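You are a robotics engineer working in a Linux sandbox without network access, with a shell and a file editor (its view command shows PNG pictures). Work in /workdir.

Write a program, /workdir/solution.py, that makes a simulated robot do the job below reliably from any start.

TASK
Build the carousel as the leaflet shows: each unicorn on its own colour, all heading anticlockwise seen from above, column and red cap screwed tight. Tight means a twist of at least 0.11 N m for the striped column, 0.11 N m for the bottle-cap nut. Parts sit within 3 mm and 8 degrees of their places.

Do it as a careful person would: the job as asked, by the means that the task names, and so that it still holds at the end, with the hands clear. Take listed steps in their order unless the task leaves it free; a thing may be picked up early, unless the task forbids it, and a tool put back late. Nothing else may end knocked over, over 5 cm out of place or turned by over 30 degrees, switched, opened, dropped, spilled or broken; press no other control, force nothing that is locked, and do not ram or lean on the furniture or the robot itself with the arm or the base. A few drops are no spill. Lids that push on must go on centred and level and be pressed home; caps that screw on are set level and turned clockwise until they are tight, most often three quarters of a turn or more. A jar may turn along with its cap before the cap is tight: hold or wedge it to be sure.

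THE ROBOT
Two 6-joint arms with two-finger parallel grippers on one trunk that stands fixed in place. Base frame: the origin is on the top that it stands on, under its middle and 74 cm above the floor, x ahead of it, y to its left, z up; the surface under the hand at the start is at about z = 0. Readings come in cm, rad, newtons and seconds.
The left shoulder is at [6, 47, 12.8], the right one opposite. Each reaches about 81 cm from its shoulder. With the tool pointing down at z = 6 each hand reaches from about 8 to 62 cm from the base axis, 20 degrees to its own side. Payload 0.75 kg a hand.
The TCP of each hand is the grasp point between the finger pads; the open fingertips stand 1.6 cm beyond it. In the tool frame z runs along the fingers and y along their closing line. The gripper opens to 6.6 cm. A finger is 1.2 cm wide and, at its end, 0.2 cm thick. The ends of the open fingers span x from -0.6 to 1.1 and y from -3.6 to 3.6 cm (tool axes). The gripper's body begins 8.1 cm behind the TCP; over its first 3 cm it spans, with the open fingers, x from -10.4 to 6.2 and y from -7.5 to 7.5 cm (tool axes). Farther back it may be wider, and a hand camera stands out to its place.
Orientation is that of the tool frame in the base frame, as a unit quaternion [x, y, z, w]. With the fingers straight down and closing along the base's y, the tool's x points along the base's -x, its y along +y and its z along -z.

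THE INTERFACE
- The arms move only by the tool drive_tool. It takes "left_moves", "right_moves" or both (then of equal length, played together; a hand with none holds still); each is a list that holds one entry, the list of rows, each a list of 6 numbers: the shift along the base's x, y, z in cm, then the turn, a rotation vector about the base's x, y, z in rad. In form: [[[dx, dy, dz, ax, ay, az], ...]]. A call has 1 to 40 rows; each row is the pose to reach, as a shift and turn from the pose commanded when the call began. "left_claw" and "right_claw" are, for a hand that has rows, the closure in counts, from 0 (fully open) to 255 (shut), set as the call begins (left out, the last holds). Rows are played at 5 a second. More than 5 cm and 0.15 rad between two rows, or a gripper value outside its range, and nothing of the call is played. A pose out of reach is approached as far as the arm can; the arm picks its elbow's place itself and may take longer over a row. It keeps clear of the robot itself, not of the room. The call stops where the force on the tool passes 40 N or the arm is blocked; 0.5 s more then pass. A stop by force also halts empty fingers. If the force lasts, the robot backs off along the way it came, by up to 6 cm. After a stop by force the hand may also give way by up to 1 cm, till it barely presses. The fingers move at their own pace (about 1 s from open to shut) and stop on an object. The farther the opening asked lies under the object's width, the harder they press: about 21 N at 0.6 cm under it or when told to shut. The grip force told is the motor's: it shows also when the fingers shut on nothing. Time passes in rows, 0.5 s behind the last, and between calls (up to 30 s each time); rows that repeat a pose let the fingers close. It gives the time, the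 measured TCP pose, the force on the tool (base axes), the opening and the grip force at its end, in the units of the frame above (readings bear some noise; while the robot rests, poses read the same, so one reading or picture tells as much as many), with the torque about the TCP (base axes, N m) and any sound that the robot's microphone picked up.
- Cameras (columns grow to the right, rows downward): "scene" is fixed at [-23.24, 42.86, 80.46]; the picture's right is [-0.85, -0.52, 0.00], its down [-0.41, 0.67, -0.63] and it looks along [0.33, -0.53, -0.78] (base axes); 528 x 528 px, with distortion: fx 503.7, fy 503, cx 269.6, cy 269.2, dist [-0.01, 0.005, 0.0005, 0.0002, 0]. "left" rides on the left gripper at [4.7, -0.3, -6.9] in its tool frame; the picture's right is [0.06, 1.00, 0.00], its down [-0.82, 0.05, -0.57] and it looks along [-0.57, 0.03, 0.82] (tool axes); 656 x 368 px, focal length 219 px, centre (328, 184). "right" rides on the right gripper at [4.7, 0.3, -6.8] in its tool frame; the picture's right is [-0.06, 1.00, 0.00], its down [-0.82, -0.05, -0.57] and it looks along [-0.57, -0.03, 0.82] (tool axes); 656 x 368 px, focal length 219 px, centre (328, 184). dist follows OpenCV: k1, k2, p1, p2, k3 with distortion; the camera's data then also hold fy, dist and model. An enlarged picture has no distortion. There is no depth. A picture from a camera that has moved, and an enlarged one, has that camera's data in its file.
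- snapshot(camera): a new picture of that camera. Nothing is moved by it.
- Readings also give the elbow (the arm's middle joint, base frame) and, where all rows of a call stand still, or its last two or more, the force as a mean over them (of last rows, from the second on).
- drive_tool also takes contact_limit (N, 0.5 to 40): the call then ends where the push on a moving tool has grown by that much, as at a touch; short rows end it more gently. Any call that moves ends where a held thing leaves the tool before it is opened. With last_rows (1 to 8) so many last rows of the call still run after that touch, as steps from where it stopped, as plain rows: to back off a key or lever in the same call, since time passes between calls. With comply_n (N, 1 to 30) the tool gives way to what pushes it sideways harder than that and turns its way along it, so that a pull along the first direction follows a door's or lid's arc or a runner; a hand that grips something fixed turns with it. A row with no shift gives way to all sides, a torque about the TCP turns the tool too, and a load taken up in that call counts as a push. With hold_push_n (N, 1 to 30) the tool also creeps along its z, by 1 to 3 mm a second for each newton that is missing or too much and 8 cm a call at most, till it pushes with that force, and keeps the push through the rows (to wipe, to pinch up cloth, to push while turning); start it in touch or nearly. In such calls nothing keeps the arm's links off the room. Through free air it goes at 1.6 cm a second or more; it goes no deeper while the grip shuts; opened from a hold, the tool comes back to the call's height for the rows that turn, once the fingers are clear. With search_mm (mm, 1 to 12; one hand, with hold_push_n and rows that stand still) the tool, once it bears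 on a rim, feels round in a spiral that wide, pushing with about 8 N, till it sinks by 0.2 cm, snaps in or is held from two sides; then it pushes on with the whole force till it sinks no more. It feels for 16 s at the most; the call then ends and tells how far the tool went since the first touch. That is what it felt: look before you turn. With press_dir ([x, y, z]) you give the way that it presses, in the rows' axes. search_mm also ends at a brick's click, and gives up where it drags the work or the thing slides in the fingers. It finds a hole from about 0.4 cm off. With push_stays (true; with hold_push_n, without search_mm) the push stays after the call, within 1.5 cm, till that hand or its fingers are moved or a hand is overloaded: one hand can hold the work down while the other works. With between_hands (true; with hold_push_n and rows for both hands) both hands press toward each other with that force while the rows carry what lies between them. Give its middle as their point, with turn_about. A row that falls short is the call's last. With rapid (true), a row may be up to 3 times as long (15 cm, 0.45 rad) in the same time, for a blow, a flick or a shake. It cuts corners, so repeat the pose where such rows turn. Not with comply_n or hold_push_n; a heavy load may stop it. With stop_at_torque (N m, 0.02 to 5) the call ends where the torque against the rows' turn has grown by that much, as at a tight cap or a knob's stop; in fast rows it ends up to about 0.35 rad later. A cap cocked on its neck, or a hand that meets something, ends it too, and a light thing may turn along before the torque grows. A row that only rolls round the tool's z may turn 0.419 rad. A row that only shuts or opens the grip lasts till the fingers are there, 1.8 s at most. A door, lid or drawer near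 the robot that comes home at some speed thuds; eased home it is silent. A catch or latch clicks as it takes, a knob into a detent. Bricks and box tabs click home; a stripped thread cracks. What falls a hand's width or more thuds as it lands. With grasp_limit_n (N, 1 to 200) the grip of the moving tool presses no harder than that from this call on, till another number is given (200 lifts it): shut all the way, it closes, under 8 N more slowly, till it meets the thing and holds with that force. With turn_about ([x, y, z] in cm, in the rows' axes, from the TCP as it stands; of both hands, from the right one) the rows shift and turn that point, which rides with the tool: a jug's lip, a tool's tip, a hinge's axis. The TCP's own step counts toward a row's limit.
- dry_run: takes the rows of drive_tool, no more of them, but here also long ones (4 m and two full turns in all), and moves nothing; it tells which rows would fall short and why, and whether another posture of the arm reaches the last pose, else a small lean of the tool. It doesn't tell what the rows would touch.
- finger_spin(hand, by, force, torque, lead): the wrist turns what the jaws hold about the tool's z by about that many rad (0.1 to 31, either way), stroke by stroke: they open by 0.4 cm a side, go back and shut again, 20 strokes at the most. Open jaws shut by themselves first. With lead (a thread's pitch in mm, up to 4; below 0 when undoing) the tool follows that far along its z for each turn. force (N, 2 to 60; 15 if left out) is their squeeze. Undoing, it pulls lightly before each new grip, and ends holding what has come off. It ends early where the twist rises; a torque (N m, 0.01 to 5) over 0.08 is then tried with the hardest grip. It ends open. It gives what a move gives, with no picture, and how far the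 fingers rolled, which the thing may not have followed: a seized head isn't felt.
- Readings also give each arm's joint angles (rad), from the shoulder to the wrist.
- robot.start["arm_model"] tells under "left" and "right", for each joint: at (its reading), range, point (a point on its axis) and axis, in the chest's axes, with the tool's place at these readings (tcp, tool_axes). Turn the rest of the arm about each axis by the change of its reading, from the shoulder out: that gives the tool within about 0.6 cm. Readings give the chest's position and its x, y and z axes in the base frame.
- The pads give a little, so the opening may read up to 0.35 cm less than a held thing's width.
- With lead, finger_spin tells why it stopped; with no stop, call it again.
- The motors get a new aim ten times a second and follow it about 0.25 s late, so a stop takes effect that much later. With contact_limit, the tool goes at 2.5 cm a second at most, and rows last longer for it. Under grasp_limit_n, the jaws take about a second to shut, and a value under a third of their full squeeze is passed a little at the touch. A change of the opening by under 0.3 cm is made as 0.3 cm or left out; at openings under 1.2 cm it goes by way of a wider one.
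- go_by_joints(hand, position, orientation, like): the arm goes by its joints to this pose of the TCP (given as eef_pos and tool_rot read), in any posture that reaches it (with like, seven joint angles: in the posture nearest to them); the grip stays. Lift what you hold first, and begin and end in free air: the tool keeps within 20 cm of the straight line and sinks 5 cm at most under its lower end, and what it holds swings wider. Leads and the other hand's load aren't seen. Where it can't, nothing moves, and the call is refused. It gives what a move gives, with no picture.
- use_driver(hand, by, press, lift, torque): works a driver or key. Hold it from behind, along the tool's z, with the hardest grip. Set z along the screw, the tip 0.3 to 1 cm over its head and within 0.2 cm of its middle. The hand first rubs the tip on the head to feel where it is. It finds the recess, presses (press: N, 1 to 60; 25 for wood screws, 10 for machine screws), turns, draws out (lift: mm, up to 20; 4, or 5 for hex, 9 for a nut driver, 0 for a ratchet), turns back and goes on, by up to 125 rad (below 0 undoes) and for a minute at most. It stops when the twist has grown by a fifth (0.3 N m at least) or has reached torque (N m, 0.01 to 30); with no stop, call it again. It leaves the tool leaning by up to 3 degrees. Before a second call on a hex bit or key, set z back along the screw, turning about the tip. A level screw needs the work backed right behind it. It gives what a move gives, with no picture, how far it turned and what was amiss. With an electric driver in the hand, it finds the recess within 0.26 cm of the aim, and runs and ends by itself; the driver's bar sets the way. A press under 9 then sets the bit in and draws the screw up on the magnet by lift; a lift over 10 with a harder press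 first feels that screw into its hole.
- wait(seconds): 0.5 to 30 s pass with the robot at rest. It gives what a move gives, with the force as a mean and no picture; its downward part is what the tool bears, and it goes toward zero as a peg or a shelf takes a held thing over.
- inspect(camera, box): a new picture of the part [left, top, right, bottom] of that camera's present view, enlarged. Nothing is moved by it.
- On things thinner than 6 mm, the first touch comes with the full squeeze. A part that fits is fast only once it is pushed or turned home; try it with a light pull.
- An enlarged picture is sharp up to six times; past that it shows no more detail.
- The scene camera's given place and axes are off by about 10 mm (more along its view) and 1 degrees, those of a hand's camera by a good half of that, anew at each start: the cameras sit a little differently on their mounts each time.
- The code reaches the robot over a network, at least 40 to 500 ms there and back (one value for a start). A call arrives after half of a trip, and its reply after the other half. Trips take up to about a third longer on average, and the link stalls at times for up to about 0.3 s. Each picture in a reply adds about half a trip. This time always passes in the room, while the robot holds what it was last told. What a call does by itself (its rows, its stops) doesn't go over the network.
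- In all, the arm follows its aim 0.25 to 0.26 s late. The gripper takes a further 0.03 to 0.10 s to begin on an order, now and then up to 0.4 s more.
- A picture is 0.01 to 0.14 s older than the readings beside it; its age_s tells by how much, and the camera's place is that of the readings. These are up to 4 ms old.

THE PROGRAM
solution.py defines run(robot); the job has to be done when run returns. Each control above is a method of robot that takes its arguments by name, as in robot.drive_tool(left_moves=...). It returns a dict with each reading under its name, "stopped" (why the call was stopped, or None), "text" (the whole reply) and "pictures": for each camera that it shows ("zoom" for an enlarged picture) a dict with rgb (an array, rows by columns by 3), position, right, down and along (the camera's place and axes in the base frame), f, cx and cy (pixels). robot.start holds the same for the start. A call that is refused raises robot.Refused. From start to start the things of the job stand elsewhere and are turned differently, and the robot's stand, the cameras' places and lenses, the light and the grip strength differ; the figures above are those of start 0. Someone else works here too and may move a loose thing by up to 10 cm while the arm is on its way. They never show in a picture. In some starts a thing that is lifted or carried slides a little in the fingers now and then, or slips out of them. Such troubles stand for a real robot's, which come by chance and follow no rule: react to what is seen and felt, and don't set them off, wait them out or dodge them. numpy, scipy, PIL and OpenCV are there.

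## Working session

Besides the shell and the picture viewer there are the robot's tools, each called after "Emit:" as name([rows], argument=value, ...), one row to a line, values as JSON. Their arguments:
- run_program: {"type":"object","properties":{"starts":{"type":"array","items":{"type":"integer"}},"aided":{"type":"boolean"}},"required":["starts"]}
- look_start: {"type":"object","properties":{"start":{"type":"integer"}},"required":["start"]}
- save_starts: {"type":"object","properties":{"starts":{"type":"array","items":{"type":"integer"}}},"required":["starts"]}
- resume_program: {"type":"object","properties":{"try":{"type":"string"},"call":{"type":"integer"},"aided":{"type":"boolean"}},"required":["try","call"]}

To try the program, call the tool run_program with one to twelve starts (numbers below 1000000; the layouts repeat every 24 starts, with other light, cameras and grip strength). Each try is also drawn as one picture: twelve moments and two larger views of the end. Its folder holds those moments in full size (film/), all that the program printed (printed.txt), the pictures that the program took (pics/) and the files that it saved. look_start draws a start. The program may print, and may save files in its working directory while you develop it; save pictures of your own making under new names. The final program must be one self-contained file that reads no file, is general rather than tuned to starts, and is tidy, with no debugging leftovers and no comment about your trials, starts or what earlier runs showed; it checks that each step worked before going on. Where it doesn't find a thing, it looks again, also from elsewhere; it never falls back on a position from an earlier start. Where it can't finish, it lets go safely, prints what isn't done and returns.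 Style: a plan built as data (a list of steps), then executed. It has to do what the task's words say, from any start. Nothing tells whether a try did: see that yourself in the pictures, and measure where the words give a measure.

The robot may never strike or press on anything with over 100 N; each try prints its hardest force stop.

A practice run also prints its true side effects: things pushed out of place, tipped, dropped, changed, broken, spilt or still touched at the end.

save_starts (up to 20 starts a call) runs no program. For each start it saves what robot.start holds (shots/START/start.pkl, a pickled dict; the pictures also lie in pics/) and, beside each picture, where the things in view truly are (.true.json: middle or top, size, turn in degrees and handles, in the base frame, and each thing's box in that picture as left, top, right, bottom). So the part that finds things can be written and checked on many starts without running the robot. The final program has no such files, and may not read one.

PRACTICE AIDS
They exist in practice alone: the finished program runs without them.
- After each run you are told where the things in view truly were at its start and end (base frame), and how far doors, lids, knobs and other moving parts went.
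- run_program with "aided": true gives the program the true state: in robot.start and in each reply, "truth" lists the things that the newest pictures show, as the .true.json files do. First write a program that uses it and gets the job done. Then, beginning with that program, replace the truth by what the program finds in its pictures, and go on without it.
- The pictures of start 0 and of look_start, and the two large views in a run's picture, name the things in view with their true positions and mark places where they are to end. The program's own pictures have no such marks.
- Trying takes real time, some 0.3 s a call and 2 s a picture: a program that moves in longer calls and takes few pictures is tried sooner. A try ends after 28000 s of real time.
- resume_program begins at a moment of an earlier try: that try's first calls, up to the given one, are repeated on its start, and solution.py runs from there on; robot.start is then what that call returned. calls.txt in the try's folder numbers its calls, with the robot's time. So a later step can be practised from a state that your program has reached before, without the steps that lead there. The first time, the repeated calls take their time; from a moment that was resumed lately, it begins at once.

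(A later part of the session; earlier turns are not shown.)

```bash
cd /workdir/s; cat g_plan.py dev.py; cat ../w/x_cap.py ../w/x_undo.py ../w/x_wring.py ../w/t32.py ../w/t33.py
```

```text
# ---------------------------------------------------------------- the plan

UNICORNS = [f'{colour} unicorn' for colour in COLOURS]
ATTEMPTS = 5

# What is to be done, the step that does it, and the parts that it is about.
PLAN = [('finding the base', Job.calibrate, []),
        ('finding the parts', Job.survey, ['deck', 'canopy', 'column', *UNICORNS, 'cap', 'spacer']),
        ('spacer on the stud', Job.put_on, ['spacer']),
        ('deck on the spacer', Job.put_on, ['deck']),
        ('column on the stud', Job.put_on, ['column']),
        ('column screwed tight', Job.screw, ['column']),
        *[(f'{nth} unicorn on its colour', Job.put_on, UNICORNS)
          for nth in ('first', 'second', 'third', 'fourth', 'fifth')],
        ('unicorns upright', Job.straighten, UNICORNS),
        ('canopy on the column', Job.put_on, ['canopy']),
        ('cap on the stud', Job.put_on, ['cap']),
        ('cap screwed tight', Job.screw, ['cap']),
        ('hands clear', Job.clear_up, [])]


def carry_out(job, step, names):
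    """Does one step, again after each mishap. Tells whether it worked."""
    job.part = None
    for attempt in range(ATTEMPTS):
        try:
            if attempt:
                job.recover()
            step(job, [part for part in job.parts if part.name in names])
            return True
        except Trouble as trouble:
            print(f'Trouble: {trouble}.')
    return False


def run(robot):
    job = Job(robot)
    for n, (_, step, names) in enumerate(PLAN):
        if not carry_out(job, step, names):
            job.give_up()
            print('Not done:', '; '.join(goal for goal, _, _ in PLAN[n:]))
            return
    print('The carousel is built.')


# ================================================================ development only
import resource, pickle, time, traceback, sys, base64, zlib
SHOTS, CELL, FITS, CALLS, STATES, STEP = [], [], [], [0], {}, [0]
LOG, STREAM = open('log.txt', 'w'), open('stream.pkl', 'wb')
def log(*a):
    print(f'{now():.0f} c{CALLS[0]}', *a, file=LOG, flush=True)
def now():
    return CELL[0].arms[0].readings['time'] if CELL else 0
def r2(x, n=2):
    return np.round(np.asarray(x, float), n).tolist()
def show(T):
    return 'None' if T is None else f'{r2(T[:3,3])} yaw {yaw_of(T):.1f} tilt {r2(np.degrees(T[:2,2]),1)}'
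def showgap(g):
    return f'{r2(g[:3])} {r2(np.degrees(g[3:]),1)}'
def force(a):
    return f"F {r2(a.reading('wrist_force'), 1)} M {r2(a.reading('wrist_torque'))} open {a.opening}"
_look = Cell.look
def _look2(self, arm, at=None):
    v = _look(self, arm, at)
    SHOTS.append(dict(rgb=v.image.clip(0, 255).astype(np.uint8), f=v.focal, c=v.centre, T=v.T, lens=arm.lens.T, q=v.q, side=arm.side, opening=arm.opening,
                      covered=np.packbits(v.covered), tag=sys._getframe(1).f_code.co_name, truth=arm.readings.get('truth'), time=arm.readings['time'],
                      flaws=arm.flaws.copy(), tool=arm.tool, parts={p.name: p.T for p in self.parts}, held=[p.name for p in self.parts if p.held],
                      built=[p.name for p in self.built], call=CALLS[0]))
    pickle.dump(dict(rgb=cv2.imencode('.png', SHOTS[-1].pop('rgb'))[1], covered=zlib.compress(SHOTS[-1].pop('covered').tobytes()), **SHOTS[-1]), STREAM)
    STREAM.flush()
    v.n = len(SHOTS) - 1
    return v
Cell.look = _look2
_init = Cell.__init__
def _init2(self, robot):
    _init(self, robot); CELL[:] = [self]
Cell.__init__ = _init2
def save(robot):
    pickle.dump(dict(prof=PROF['log'], states=STATES, start={k: v for k, v in robot.start.items() if k != 'pictures'}), open('shots.pkl', 'wb'))
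def trace(cls, name, after=None):
    inner = getattr(cls, name)
    def outer(self, *a, **k):
        try:
            r = inner(self, *a, **k)
        except Trouble as t:
            log(name, 'FAILED', t, lastfits())
            raise
        text = after(self, r, *a, **k) if after else ''
        if text is not None:
            log(name, text)
        return r
    setattr(cls, name, outer)
_fit = Fit.__init__
def _fit2(self, views, outline, guess, *a, **k):
    _fit(self, views, outline, guess, *a, **k)
    FITS.append((self.merit, f'[#{",".join(str(getattr(v, "n", "")) for v in views)} sh {self.share:.2f} sup {self.support:.0f} d {showgap(gap_to(guess, self.T))}]'))
Fit.__init__ = _fit2
def lastfits():
    r = f'{len(FITS)}x' + max(FITS)[1] if FITS else ''; FITS.clear()
    return r
TN = {'spacer': 'spacer', 'cap': 'nut', 'deck': 'carousel deck', 'canopy': 'striped canopy', 'column': 'column', 'base': 'carousel base'}
def truly(part):
    name = TN.get(part.name) or part.colour + ' carousel'
    for s in SHOTS[:-3:-1]:
        for x in s['truth'] or []:
            if name in x['name']:
                return f"TRUE {x['centre']} {x['yaw']} {x.get('tilt')}"
    return ''
trace(Job, 'refit', lambda s, r, arm, part, *a: f'{part.name} {lastfits()}')
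trace(Job, 'register', lambda s, r, *a: f'{r is not None} {lastfits()}')
trace(Job, 'measure', lambda s, r, arm: f'{lastfits()} off {showgap(gap_to(s.seat(arm.load), arm.load.T))}')
trace(Job, 'take', lambda s, r, arm, part, g: f'{arm.side} {part.name} grip {r2(arm.grip[:3, 3])} {r2(arm.grip[:3, 2])} {force(arm)}')
trace(Job, 'watch', lambda s, r, arm, *a: f'{r2(arm.tool[:3, 3], 1)} {r2(arm.tool[:3, 2])}')
trace(Job, 'check_load', lambda s, r, arm: None if arm.load.flat else f'{lastfits()} part {show(arm.load.T)} {truly(arm.load)}')
trace(Job, 'insert', lambda s, r, arm, *a: f'{showgap(gap_to(s.seat(arm.load), arm.load.T))} {force(arm)}')
trace(Job, 'press_to', lambda s, r, arm, seat, h, e: f'{r} to {h:.2f} at {s.height(arm.load):.2f} {force(arm)}')
trace(Job, 'gets_home', lambda s, r, arm, seat: f'{r} off {showgap(gap_to(s.seat(arm.load), arm.load.T))}')
trace(Job, 'fit_seated', lambda s, r, arm, part, h: f'{r[0].share:.2f} {showgap(r[1])}')
trace(Job, 'line_up', lambda s, r, arm, *a: '')
TW = []
trace(Arm, 'wring', lambda s, r, *a: f'{r2(r)} {[TW.pop(0) for _ in list(TW)]}')
trace(Arm, 'spin', lambda s, r, *a: f'{r} {r2(s.q[5])} push {a[1]:.2f}')
_relax = Arm.relax
def _relax2(self):
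    log('relax', force(self), r2(self.tool[:3, 3]))
    _relax(self)
Arm.relax = _relax2
trace(Arm, 'find_mount', lambda s, r: f'{r:.2f} {r2(s.lens.T[:3, 3])} {lastfits()[:0]}')
trace(Cell, 'find_base', lambda s, r, v: f'{lastfits()}')
trace(Cell, 'adjust', lambda s, r, v: f'{r2(r, 1)}' if len(v) % 4 == 0 else None)
trace(Cell, 'search', lambda s, r, views, part, *a: f'{part.name} {len(views)} {r2(r[:2])} {show(r[2])} {lastfits()[:0]}' if part.T is not None or r[0] > .25 else None)
trace(Job, 'choose', lambda s, r, parts: None if sys._getframe(2).f_code.co_name in ('deck_marks', 'set_aside') else f'{r[0]:.1f} {r[1] and r[1].side} {r[2] and r[2].name}')
trace(Job, 'turn_deck', lambda s, r, arm, *a: f'deck {show(s.deck.T)} h {s.height(arm.load):.2f} {force(arm)}')
trace(Job, 'regrip', lambda s, r, arm, part: f'{show(part.T)} {truly(part)}')
trace(Job, 'check_seat', lambda s, r, arm, part, *a: f'{part.name} {lastfits()} {show(part.T)} {truly(part)} base {truly(s.base)}')
def alltrue(s):
    return ' '.join(f"{x['name'][:2]}:{x['tilt']}" for x in SHOTS[-1]['truth'] or [] if 'unicorn' in x['name'])
trace(Job, 'leaning', lambda s, r, parts: f'{s.watcher.side} ' + ' '.join(f'{p.colour[:2]} {r2(np.degrees(rotvec(inv(s.seat(p)) @ p.T))[:2], 1)}' for p in parts) + f' -> {[p.colour for p in r]} {alltrue(s)} {lastfits()[:0]}')
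trace(Job, 'nudge', lambda s, r, part, more: f'{s.watcher.side} {part.name} {more}')
trace(Job, 'set_aside', lambda s, r, *a: f'{r}')
trace(Job, 'bring_slot_round')
trace(Arm, 'clears_itself', lambda s, r, T: None if r or sys._getframe(5).f_code.co_name != 'put_on' and 0 else f'NO {r2(T[:3, 3], 1)} {r2(T[:3, 2])}')
trace(Job, 'set_down', lambda s, r, arm: show(s.origin))
trace(Cell, 'travel', lambda *a, **k: None)
_settle = Arm.settle
def _settle2(self, T, *a, **k):
    n = CALLS[0]
    try:
        return _settle(self, T, *a, **k)
    finally:
        log(f'settle n{CALLS[0] - n} {showgap(gap_to(T, self.tool))}' + (f' q {r2(self.q)}' if CALLS[0] - n > 3 else ''))
Arm.settle = _settle2
PROF = dict(cpu=time.process_time(), log=[])
_call = Arm.call
def _call2(self, control, **k):
    CALLS[0] += 1
    w, t, cpu = time.time(), self.readings['time'], time.process_time() - PROF['cpu']
    try:
        r = _call(self, control, **k)
    except Trouble as trouble:
        CALLS[0] -= 1
        log('REFUSED', control, trouble)
        raise
    PROF['cpu'] = time.process_time()
    stack = [f.name for f in traceback.extract_stack()[1:-1]]
    if 'wring' in stack:
        TW.append((round(float(-self.reading('wrist_torque') @ self.tool[:3, 2]), 2), round(float(self.q[5]), 3)))
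    PROF['log'].append((control, time.time() - w, self.readings['time'] - t, cpu, stack))
    if r.get('stopped') or 'thud' in r.get('text', '') or 'crack' in r.get('text', ''):
        log('STOPPED', self.side, [s for s in stack if s not in ('outer', '_settle2')][-5:], r.get('stopped'), force(self), [l for l in r['text'].split('\n') if 'thud' in l or 'crack' in l])
    return r
Arm.call = _call2
def mark(c, label, recover=False):
    name = lambda p: p and p.name
    own = {k: (('part', v.name) if isinstance(v, Part) else ('arm', v.side) if isinstance(v, Arm) else ('misses', [(p.name, T) for p, T in v]) if k == 'misses' else ('plain', v))
           for k, v in vars(c).items() if k not in BASIC}
    STATES[CALLS[0]] = pickle.loads(pickle.dumps(dict(parts={p.name: p.T for p in c.parts}, built=[p.name for p in c.built], step=STEP[0], recover=recover, own=own,
                arms=[dict(flaws=a.flaws, lens=a.lens.T, focal=a.lens.focal, tint=a.tint, load=name(a.load), grip=a.grip, aim=a.aim, trim=a.trim) for a in c.arms])))
    log(f'== {label}')
BASIC = 'arms base deck canopy column unicorns cap spacer parts fixtures built'.split()
_carry = carry_out
def carry_out(job, step, names):
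    mark(job, PLAN[STEP[0]][0])
    r = _carry(job, step, names)
    STEP[0] += 1
    return r
_recover = Job.recover
def _recover2(self, *a):
    mark(self, 'recover', True)
    return _recover(self, *a)
Job.recover = _recover2
_print = print
def print(*a, **k):
    if 'file' not in k:
        log('PRINT', *a)
        a = (f'{now():.0f} c{CALLS[0]} s{STEP[0]}',) + a
    _print(*a, **k)
def resumed(robot):
    """a job with the state that RES holds"""
    start, st, n = pickle.loads(base64.b64decode(RES))
    class R:
        def __getattr__(s, k): return getattr(robot, k)
    r = R(); r.__dict__['start'] = dict(start, **{k: v for k, v in robot.start.items() if k not in ('pictures', 'arm_model')})
    r.start['pictures'] = {h: dict(rgb=np.zeros((368, 656, 3), np.uint8), f=219, cx=328, cy=184, position=[0, 0, 0], right=[1, 0, 0], down=[0, 1, 0], along=[0, 0, 1]) for h in ('left', 'right')}
    c = Job(r); by = {p.name: p for p in c.parts}
    for k, T in st['parts'].items(): by[k].T = T
    c.built = [by[k] for k in st['built']]
    for a, d in zip(c.arms, st['arms']):
        a.flaws, a.lens.T, a.tint, a.load, a.grip = d['flaws'], d['lens'], d['tint'], d['load'] and by[d['load']], d['grip']
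        a.lens.focal, a.aim, a.trim = d['focal'], d['aim'], d['trim']
        if a.load: a.load.held = True
    for k, (kind, v) in st.get('own', {}).items():
        setattr(c, k, by[v] if kind == 'part' else c.arms[v == 'right'] if kind == 'arm' else [(by[n], T) for n, T in v] if kind == 'misses' else [] if k == 'misses' else v)
    CALLS[0], STEP[0] = n, st.get('step', 0)
    return c, r, st
_run = run
def run(robot):
    w = time.time()
    try:
        if 'RES' in globals():
            c, robot, st = resumed(robot)
            if 'experiment' in globals():
                experiment(c)
            else:
                if st.get('recover'):
                    part = c.part
                    try:
                        c.recover()
                        PLAN[STEP[0]][1](c, [p for p in c.parts if p.name in PLAN[STEP[0]][2]])
                        STEP[0] += 1
                    except Trouble as t:
                        print('Trouble', t); return
                while STEP[0] < min(len(PLAN), globals().get('UNTIL', 99)) and carry_out(c, *PLAN[STEP[0]][1:]):
                    pass
        else:
            _run(robot)
    except Exception:
        log(traceback.format_exc())
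        print(traceback.format_exc()[-300:])
    finally:
        save(robot)
        print(f'wall {time.time() - w:.0f} peak MB {resource.getrusage(resource.RUSAGE_SELF).ru_maxrss >> 10}')

def tru(arm):
    seen = {}
    for cam in (arm.side, 'scene'):
        for x in arm.call('snapshot', camera=cam)['truth']:
            seen[x['name']] = x
    g = lambda n: next((x for k, x in seen.items() if n in k), None)
    return ' '.join(f"{n[-4:]} {x['yaw']:.0f} t{x['tilt']} {x['centre']} {x['foot_top_z']}" if x else f'{n[:3]} -' for n in ('nut', 'striped canopy', 'column') for x in [g(n)])
def mid_grip(c, arm, part):
    arm.wind_back = lambda: arm.command([np.r_[arm.aim[:5], 0]])
    c.regrip(arm, part)
    del arm.wind_back
def sweep(arm, part, push, sign, limit, n, step=.015):
    out = []
    for aim in arm.circling(part.place * [1, 1, 0], sign * np.arange(0, n * step, step), push):
        arm.command([aim] * 2)
        t = -arm.reading('wrist_torque') @ arm.tool[:3, 2]
        out.append(f'{t:.2f}@{np.degrees(arm.q[5] * arm.clockwise):.1f}')
        if sign * t > limit:
            break
    log('SW', push, sign, ' '.join(out), r2(arm.reading('wrist_force'), 0))
    log('   ', tru(arm))
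    arm.relax()
    log('   relaxed', f'{np.degrees(arm.q[5] * arm.clockwise):.1f}', tru(arm))
def experiment(c):
    part = c.part = c.cap
    arm = c.take_to_screw(part)
    c.rest(c.other(arm))
    log(tru(arm))
    for stroke in range(6):
        seated = arm.spin(part.place * [1, 1, 0], 15)
        log(tru(arm))
        if seated:
            break
        c.regrip(arm, part)
    mid_grip(c, arm, part)
    mark(c, 'at the stop')
    log(tru(arm))
    for push, limit in ((15, .25), (15, .5), (0, .3), (-5, .3)):
        sweep(arm, part, push, 1, limit, 40)
        sweep(arm, part, push, -1, .3, 12)
    c.let_go(arm)
    r = arm.call('finger_spin', hand=arm.side, by=3, force=20, torque=.2, lead=1.25)
    log(r['text'])
    log(tru(arm))

def yaws(arm):
    seen = {}
    for cam in (arm.side, 'scene'):
        for x in arm.call('snapshot', camera=cam)['truth']:
            seen[x['name']] = x
        if all(any(n in k for k in seen) for n in ('carousel base', 'column', TN[arm.load.name])):
            break
    g = lambda n: next((x for k, x in seen.items() if n in k), None)
    return ' '.join(f"{n[:3]} {x['yaw']} z{x['centre'][2]}" if x else f'{n[:3]} - -' for n in ('nut', 'column', 'carousel base') for x in [g(n)] if n != 'nut' or arm.load.name == 'cap')
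def undo(c, parts):
    part = c.part = parts[0]
    arm = c.take_to_screw(part)
    arm.wind_back = lambda: arm.command([np.r_[arm.aim[:5], 0]])
    c.regrip(arm, part)
    del arm.wind_back
    for aim in arm.circling(part.place * [1, 1, 0], -np.r_[np.arange(0, .3, .015), np.arange(.3, 1.0, .04)], 10):
        arm.command([aim] * 2)
        log('W', part.name, f"{arm.reading('wrist_torque') @ arm.tool[:3, 2]:.2f} q {np.degrees(arm.q[5]):.1f}", yaws(arm))
    arm.relax()
    log('W', part.name, 'relaxed', yaws(arm))
    c.release(arm)
    c.rest(arm)
PLAN[:] = [q for p in PLAN if 'unicorn' not in p[0] for q in ([p, ('undo', undo, p[2]), p][:3 if 'column' in p[0] else 2] if 'screwed' in p[0] else [p])]
_wr = Arm.wring
def _wring(self, *a):
    r = _wr(self, *a)
    log('W', self.load.name, 'relaxed', yaws(self))
    return r
Arm.wring = _wring

PLAN[:] = [p for p in PLAN if 'unicorn' not in p[0]]
def yaws(arm):
    seen = {}
    for cam in (arm.side, 'scene'):
        for x in arm.call('snapshot', camera=cam)['truth']:
            seen[x['name']] = x
        if all(any(n in k for k in seen) for n in ('carousel base', 'column', TN[arm.load.name])):
            break
    g = lambda n: next((x for k, x in seen.items() if n in k), None)
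    return ' '.join(f"{n[:3]} {x['yaw']} z{x['centre'][2]}" if x else f'{n[:3]} - -' for n in ('nut', 'column', 'carousel base') for x in [g(n)] if n != 'nut' or arm.load.name == 'cap')
def _wring(self, axis, push, wanted):
    twists, done = [0], None
    try:
        aims = self.circling(axis, np.arange(0, 1.7, .05), push)
    except Trouble:
        aims = self.circling(axis, np.arange(0, 1.2, .05), push)
    for aim in aims:
        self.command([aim] * 2)
        twists.append(-self.reading('wrist_torque') @ self.tool[:3, 2])
        now_ = done is None and min(twists[-2:]) > wanted
        done = done or now_ or None
        log('W', self.load.name, f'{twists[-1]:.2f} q {np.degrees(self.q[5]):.1f}', r2(self.reading('wrist_force'), 0), yaws(self), 'NORMAL STOP' * bool(now_))
        if min(twists[-2:]) > .42:
            break
    self.relax()
    log('W', self.load.name, 'relaxed', yaws(self))
    return np.minimum(twists[1:], twists[:-1]).max()
Arm.wring = _wring
_spin = Arm.spin
def _spin2(self, *a):
    r = _spin(self, *a)
    log('W', self.load.name, 'spun', r, yaws(self))
    return r
Arm.spin = _spin2
import glob,re,sys
for d in sorted(glob.glob(f'/workdir/runs/{sys.argv[1]}_*')):
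    out=[];cur=None
    for l in open(d+'/log.txt'):
        m=re.match(r'\d+ c\d+ W (\w+) (.*)',l)
        if not m: continue
        n,r=m.groups(); key='nut' if n=='cap' else 'col'
        y=re.search(key+r' (\S+)',r)[1]; b=re.search(r'car (\S+)',r)[1]; c=re.search(r'col (\S+)',r)[1]
        f=lambda s: s[:-2] if s.endswith('.0') else s
        if n!=cur: out.append(f'\n  {n}:'); cur=n
        if r.startswith('spun'): out.append(f'S{r[5]}{f(y)}/{f(b)}'+(f'/{f(c)}' if n=='cap' else ''))
        elif r.startswith('relaxed'): out.append(f'R{f(y)}/{f(b)}'+(f'/{f(c)}' if n=='cap' else '')+' |')
        else: out.append(f'{r.split()[0].replace("0.",".")}:{f(y)}'+('*' if 'NORMAL' in r else ''))
    print(d[-3:],' '.join(out))
import glob,re,sys,numpy as np
for pre in sys.argv[1:]:
  for d in sorted(glob.glob(f'/workdir/runs/{pre}_*')):
    L=open(d+'/log.txt').read()
    if '== cap screwed' not in L: continue
    ins=re.findall(r'insert (.*?) F',L[:L.index('== cap screwed')])[-1]
    side=re.findall(r'take (\w+) cap grip (.*?) F',L)
    L=L[L.index('== cap screwed'):].split('== undo')[0]; s=''
    for l in L.split('\n'):
        m=re.search(r' spin (\w+) (\S+)',l)
        if m: s+=f' {m[1][0]}{m[2]}'
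        if ' wring ' in l: s+=' W'+' '.join(x.replace('0.','.') for x in re.findall(r'\((-?[\d.]+),',l)[1:-1][-9:])+' |'
    print(d[-12:].replace('start',''),side[0][0][0],side[-1][0][0],s)
```

```bash
cd /workdir; ls runs/066_start141 runs/065_start141; cut -c1-900 runs/066_start141/log.txt | grep -v 'settle\|refit'; cat runs/066_start141/printed.txt
```

```text
runs/065_start141:
calls.txt
film
film.png
log.txt
pics
printed.txt
shots.pkl
solution.py
stream.pkl

runs/066_start141:
calls.txt
film
film.png
log.txt
pics
printed.txt
shots.pkl
solution.py
stream.pkl
726 c419 take left cap grip [0.29, 0.0, 2.2] [0.0, 0.0, -1.0] F [0.0, -0.1, 0.0] M [0.0, -0.33, 0.05] open 2.92
726 c421 nut 77 t0 [16.4, -2.3, 19.1] [18.4, 19.9] nopy -70 t0 [16.3, -2.4, 15.6] [13.2, 18.0] lumn 89 t0 [16.4, -2.3, 12.7] [6.5, 18.9]
738 c424 relax F [-0.4, 7.8, 9.9] M [-0.36, -0.15, 0.06] open 2.92 [16.39, -2.1, 20.7]
739 c425 spin False -2.78 push 15.00
739 c427 nut 119 t0 [16.3, -2.2, 19.0] [18.3, 19.8] nopy -69 t0 [16.3, -2.3, 15.7] [13.2, 18.1] col -
750 c433 regrip [16.43, -2.41, 18.53] yaw 0.0 tilt [-0.0, 0.0] TRUE [16.4, -2.3, 19.0] 119.0 0
762 c436 relax F [-1.2, 7.9, 8.9] M [-0.35, -0.05, 0.09] open 2.92 [16.32, -2.1, 20.16]
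763 c437 spin False -2.78 push 15.00
763 c439 nut 162 t0 [16.3, -2.3, 18.9] [18.2, 19.6] nopy -70 t0 [16.3, -2.4, 15.6] [13.2, 18.0] col -
772 c444 regrip [16.42, -2.48, 18.47] yaw 0.0 tilt [-0.1, 0.0] TRUE [16.4, -2.3, 18.9] 162.0 0
784 c447 relax F [4.7, -18.3, 27.5] M [0.37, -0.03, 0.0] open 2.83 [16.41, -2.26, 19.99]
785 c448 spin False -2.77 push 15.00
785 c450 nut -158 t0 [16.3, -2.4, 18.8] [18.1, 19.5] nopy -70 t0 [16.2, -2.4, 15.6] [13.2, 18.0] col -
794 c455 regrip [16.28, -2.51, 18.3] yaw -0.0 tilt [0.1, -0.0] TRUE [16.4, -2.4, 18.8] -158.0 0
808 c458 STOPPED left ['<module>', 'run', 'experiment', 'spin', 'command'] stopped in row 17 (left hand): the torque grew by the amount asked; the commanded pose is now the measured one F [-0.8, 4.5, 0.2] M [-0.06, 0.0, -0.23] open 2.9 []
809 c459 relax F [-5.6, 25.0, -9.7] M [-0.27, -0.11, -0.01] open 2.9 [16.53, -2.05, 19.89]
810 c460 spin True -2.57 push 15.00
810 c462 nut -94 t0 [16.5, -2.2, 18.8] [18.0, 19.5] nopy -83 t0 [16.4, -2.2, 15.7] [13.2, 18.1] col -
822 c469 regrip [16.56, -1.73, 18.27] yaw -0.0 tilt [-0.0, -0.0] TRUE [16.5, -2.1, 18.7] -94.0 0
822 c469 == at the stop
822 c471 nut -94 t0 [16.5, -2.2, 18.7] [18.0, 19.5] nopy -83 t0 [16.4, -2.1, 15.6] [13.2, 18.0] col -
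834 c483 SW 15 1 0.09@1.1 -0.00@2.3 0.06@3.1 0.07@3.9 0.07@4.7 0.06@5.6 0.03@6.4 0.07@7.1 0.17@7.6 0.22@8.3 0.27@9.3 [-1.0, 2.0, 14.0]
834 c485     nut -100 t0 [16.5, -2.1, 18.7] [18.0, 19.4] nopy -84 t0 [16.4, -2.1, 15.6] [13.2, 18.0] col -
834 c485 relax F [-1.1, 2.2, 13.5] M [-0.11, 0.02, 0.27] open 2.86 [16.54, -1.81, 20.39]
836 c488    relaxed 9.5 nut -100 t0 [16.5, -2.1, 18.8] [18.0, 19.5] nopy -84 t0 [16.4, -2.1, 15.6] [13.2, 18.1] col -
848 c500 SW 15 -1 -0.01@9.4 -0.06@8.2 -0.04@7.5 -0.07@6.4 -0.05@5.7 -0.05@5.0 -0.06@3.8 -0.00@3.0 -0.06@2.3 -0.07@1.3 -0.07@0.6 [3.0, -15.0, 24.0]
848 c502     nut -91 t0 [16.5, -2.1, 18.7] [18.0, 19.4] nopy -84 t0 [16.4, -2.0, 15.6] [13.2, 18.0] col -
848 c502 relax F [2.9, -15.1, 24.3] M [0.29, 0.07, -0.07] open 2.86 [16.5, -1.79, 20.33]
849 c505    relaxed 0.5 nut -91 t0 [16.5, -2.1, 18.7] [18.0, 19.5] nopy -84 t0 [16.4, -2.0, 15.6] [13.2, 18.0] col -
890 c545 SW 15 1 0.07@1.1 0.08@2.0 0.01@2.7 0.07@3.6 -0.01@4.3 0.07@5.3 0.07@6.3 0.11@6.8 0.07@8.0 0.03@8.8 0.04@9.6 0.05@10.3 0.08@11.7 0.06@12.5 0.02@13.2 0.07@13.9 0.10@15.0 0.06@15.8 0.09@16.6 0.03@17.3 0.04@18.3 0.01@18.9 0.08@20.3 0.06@21.0 0.09@21.8 0.06@22.5 0.05@23.4 0.07@24.1 0.05@25.4 0.08@26.2 0.04@26.9 0.04@27.6 0.09@28.3 0.05@29.3 0.06@30.4 0.07@31.1 0.06@31.8 0.02@33.1 0.09@33.8 [1.0, -3.0, 15.0]
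890 c547     nut -94 t0 [16.4, -1.9, 18.7] [18.0, 19.4] nopy -74 t0 [16.3, -2.0, 15.6] [13.2, 18.0] col -
890 c547 relax F [1.2, -2.7, 15.1] M [0.01, 0.0, 0.09] open 2.86 [16.54, -1.72, 20.19]
892 c550    relaxed 33.8 nut -94 t0 [16.4, -2.0, 18.7] [18.0, 19.5] nopy -74 t0 [16.3, -2.0, 15.6] [13.2, 18.0] col -
904 c562 SW 15 -1 -0.04@33.3 -0.01@32.8 -0.09@31.6 -0.04@31.2 -0.06@30.0 -0.06@29.4 -0.06@28.1 0.04@27.6 -0.07@26.5 -0.07@25.9 -0.06@24.8 [4.0, -17.0, 27.0]
904 c564     nut -85 t0 [16.4, -1.9, 18.7] [18.0, 19.4] nopy -74 t0 [16.3, -2.0, 15.6] [13.2, 18.0] col -
904 c564 relax F [3.8, -17.1, 27.0] M [0.4, 0.01, -0.06] open 2.86 [16.53, -1.69, 20.12]
906 c567    relaxed 24.8 nut -85 t0 [16.4, -1.9, 18.7] [18.0, 19.4] nopy -74 t0 [16.3, -2.0, 15.6] [13.2, 18.0] col -
946 c607 SW 0 1 -0.01@25.4 0.05@26.3 0.01@27.4 -0.00@28.3 -0.03@29.2 0.12@29.7 0.02@30.5 0.09@31.2 0.06@32.5 0.19@32.7 0.09@34.1 0.03@34.6 0.03@35.9 0.10@36.6 0.03@37.4 0.03@38.5 0.21@38.7 0.05@39.8 0.28@40.4 0.28@40.6 0.05@42.9 0.06@43.6 0.05@44.4 0.01@45.2 0.02@46.1 -0.00@47.0 0.11@47.6 0.05@48.9 0.02@49.8 0.03@50.5 0.08@51.3 0.01@52.0 -0.01@53.2 0.01@54.2 0.02@54.8 0.03@55.5 0.02@56.5 0.02@57.5 0.04@58.3 [-4.0, 18.0, -7.0]
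946 c609     nut -118 t0 [16.5, -1.7, 18.8] [18.0, 19.5] nopy -106 t0 [16.4, -1.7, 15.7] [13.2, 18.1] col -
946 c609 relax F [-4.4, 18.5, -6.7] M [-0.31, -0.1, 0.04] open 2.86 [16.66, -1.55, 20.22]
948 c612    relaxed 58.5 nut -118 t0 [16.5, -1.7, 18.8] [18.0, 19.5] nopy -107 t0 [16.4, -1.7, 15.7] [13.2, 18.1] col -
960 c624 SW 0 -1 0.03@58.5 0.01@57.1 -0.05@56.4 -0.02@55.6 -0.02@54.8 -0.05@53.9 -0.01@53.0 -0.00@52.2 -0.06@51.4 -0.01@50.6 -0.07@49.6 [3.0, -12.0, 2.0]
960 c626     nut -109 t0 [16.6, -1.8, 18.7] [18.0, 19.5] nopy -97 t0 [16.5, -1.7, 15.6] [13.2, 18.0] col -
960 c626 relax F [3.0, -12.0, 2.5] M [0.29, 0.03, -0.07] open 2.86 [16.79, -1.54, 20.19]
962 c629    relaxed 49.6 nut -109 t0 [16.6, -1.7, 18.7] [18.0, 19.5] nopy -97 t0 [16.5, -1.7, 15.6] [13.2, 18.0] col -
1002 c669 SW -5 1 0.06@50.6 0.04@51.5 0.03@52.4 0.02@53.2 0.02@54.1 0.05@54.8 0.02@55.7 0.04@56.5 -0.04@57.3 0.06@58.2 0.04@59.0 0.04@60.0 0.10@60.8 0.05@61.7 0.03@62.5 0.04@63.3 0.05@64.4 0.03@65.2 0.04@65.9 0.05@66.8 0.04@67.6 -0.02@68.4 0.01@69.3 0.04@70.3 0.02@71.1 0.03@71.9 0.04@72.8 0.06@73.6 0.03@74.4 0.07@75.3 0.05@76.1 0.06@77.0 0.04@77.9 0.03@78.6 0.03@79.7 0.01@80.6 0.11@81.4 0.01@82.1 -0.03@83.0 [4.0, -16.0, 4.0]
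1002 c671     nut -142 t0 [16.8, -1.7, 19.2] [18.4, 19.9] nopy -131 t0 [16.7, -1.7, 16.1] [13.6, 18.5] col -
1002 c671 relax F [4.4, -15.6, 3.8] M [0.25, 0.18, -0.03] open 2.86 [17.01, -1.58, 20.63]
1004 c674    relaxed 83.2 nut -142 t0 [16.8, -1.6, 19.3] [18.6, 20.0] nopy -131 t0 [16.8, -1.5, 16.2] [13.8, 18.6] col -
1016 c686 SW -5 -1 -0.05@83.0 -0.03@82.0 -0.04@81.3 -0.04@80.4 -0.03@79.6 -0.02@78.7 0.02@77.7 -0.02@76.9 -0.03@76.1 -0.03@75.3 0.00@74.3 [-3.0, 13.0, -11.0]
1016 c688     nut -133 t1 [17.0, -1.7, 20.0] [19.3, 20.8] nopy -122 t1 [16.9, -1.7, 16.9] [14.4, 19.4] col -
1016 c688 relax F [-3.1, 12.8, -11.0] M [-0.04, -0.08, 0.0] open 2.86 [17.2, -1.52, 21.51]
1017 c691    relaxed 74.3 nut -133 t0 [17.1, -1.6, 20.3] [19.5, 21.0] nopy -122 t0 [17.0, -1.6, 17.2] [14.7, 19.6] col -
1023 c693 STOPPED left ['_run_code', '<module>', 'run', 'experiment'] the jaws are shut, and hold nothing F [-4.9, 16.8, -9.9] M [-0.26, -0.15, 0.04] open 0.0 []
1023 c693 time: 1022.7
left_eef_pos: [17.19, -1.42, 22.16]
left_tool_rot: [0.969, 0.248, -0.015, -0.003]
left_wrist_force: [-4.9, 16.8, -9.9]
left_mean force: [-4.15, 15.37, -8.4]
left_wrist_torque: [-0.26, -0.15, 0.04]
left_opening: 0.0
left_grasp_force: 2.4
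left_joint angles: [1.332, 0.543, 0.0, 0.803, 0.031, 1.803, -1.304]
left_elbow: [10.91, 27.01, 35.4]
right_eef_pos: [19.22, -28.13, 24.04]
right_tool_rot: [-0.561, 0.827, -0.013, 0.011]
right_wrist_force: [0.6, -0.1, -0.8]
right_mean force: [-0.11, -0.3, -0.13]
right_wrist_torque: [0.0, 0.01, 0.0]
right_opening: 6.59
right_grasp_force: 0.1
right_joint angles: [0.988, -0.431, 0.0, 1.953, -0.033, 1.609, -0.206]
right_elbow: [2.1, -52.99, 42.51]
chest position: [0.0, -0.01, 12.82]
chest axes: [[1.0, 0.0, 0.0], [0.0, 1.0, 0.0], [0.0, 0.0, 1.0]]
fingers rolled: 0.0
strokes: 0
stopped: the jaws are shut, and hold nothing
1023 c695 nut -133 t0 [17.1, -1.7, 18.7] [18.0, 19.5] nopy -122 t0 [17.1, -1.7, 15.6] [13.2, 18.0] col -
1023 c695 PRINT wall 661 peak MB 125
1023 c695 s10 wall 661 peak MB 125
```

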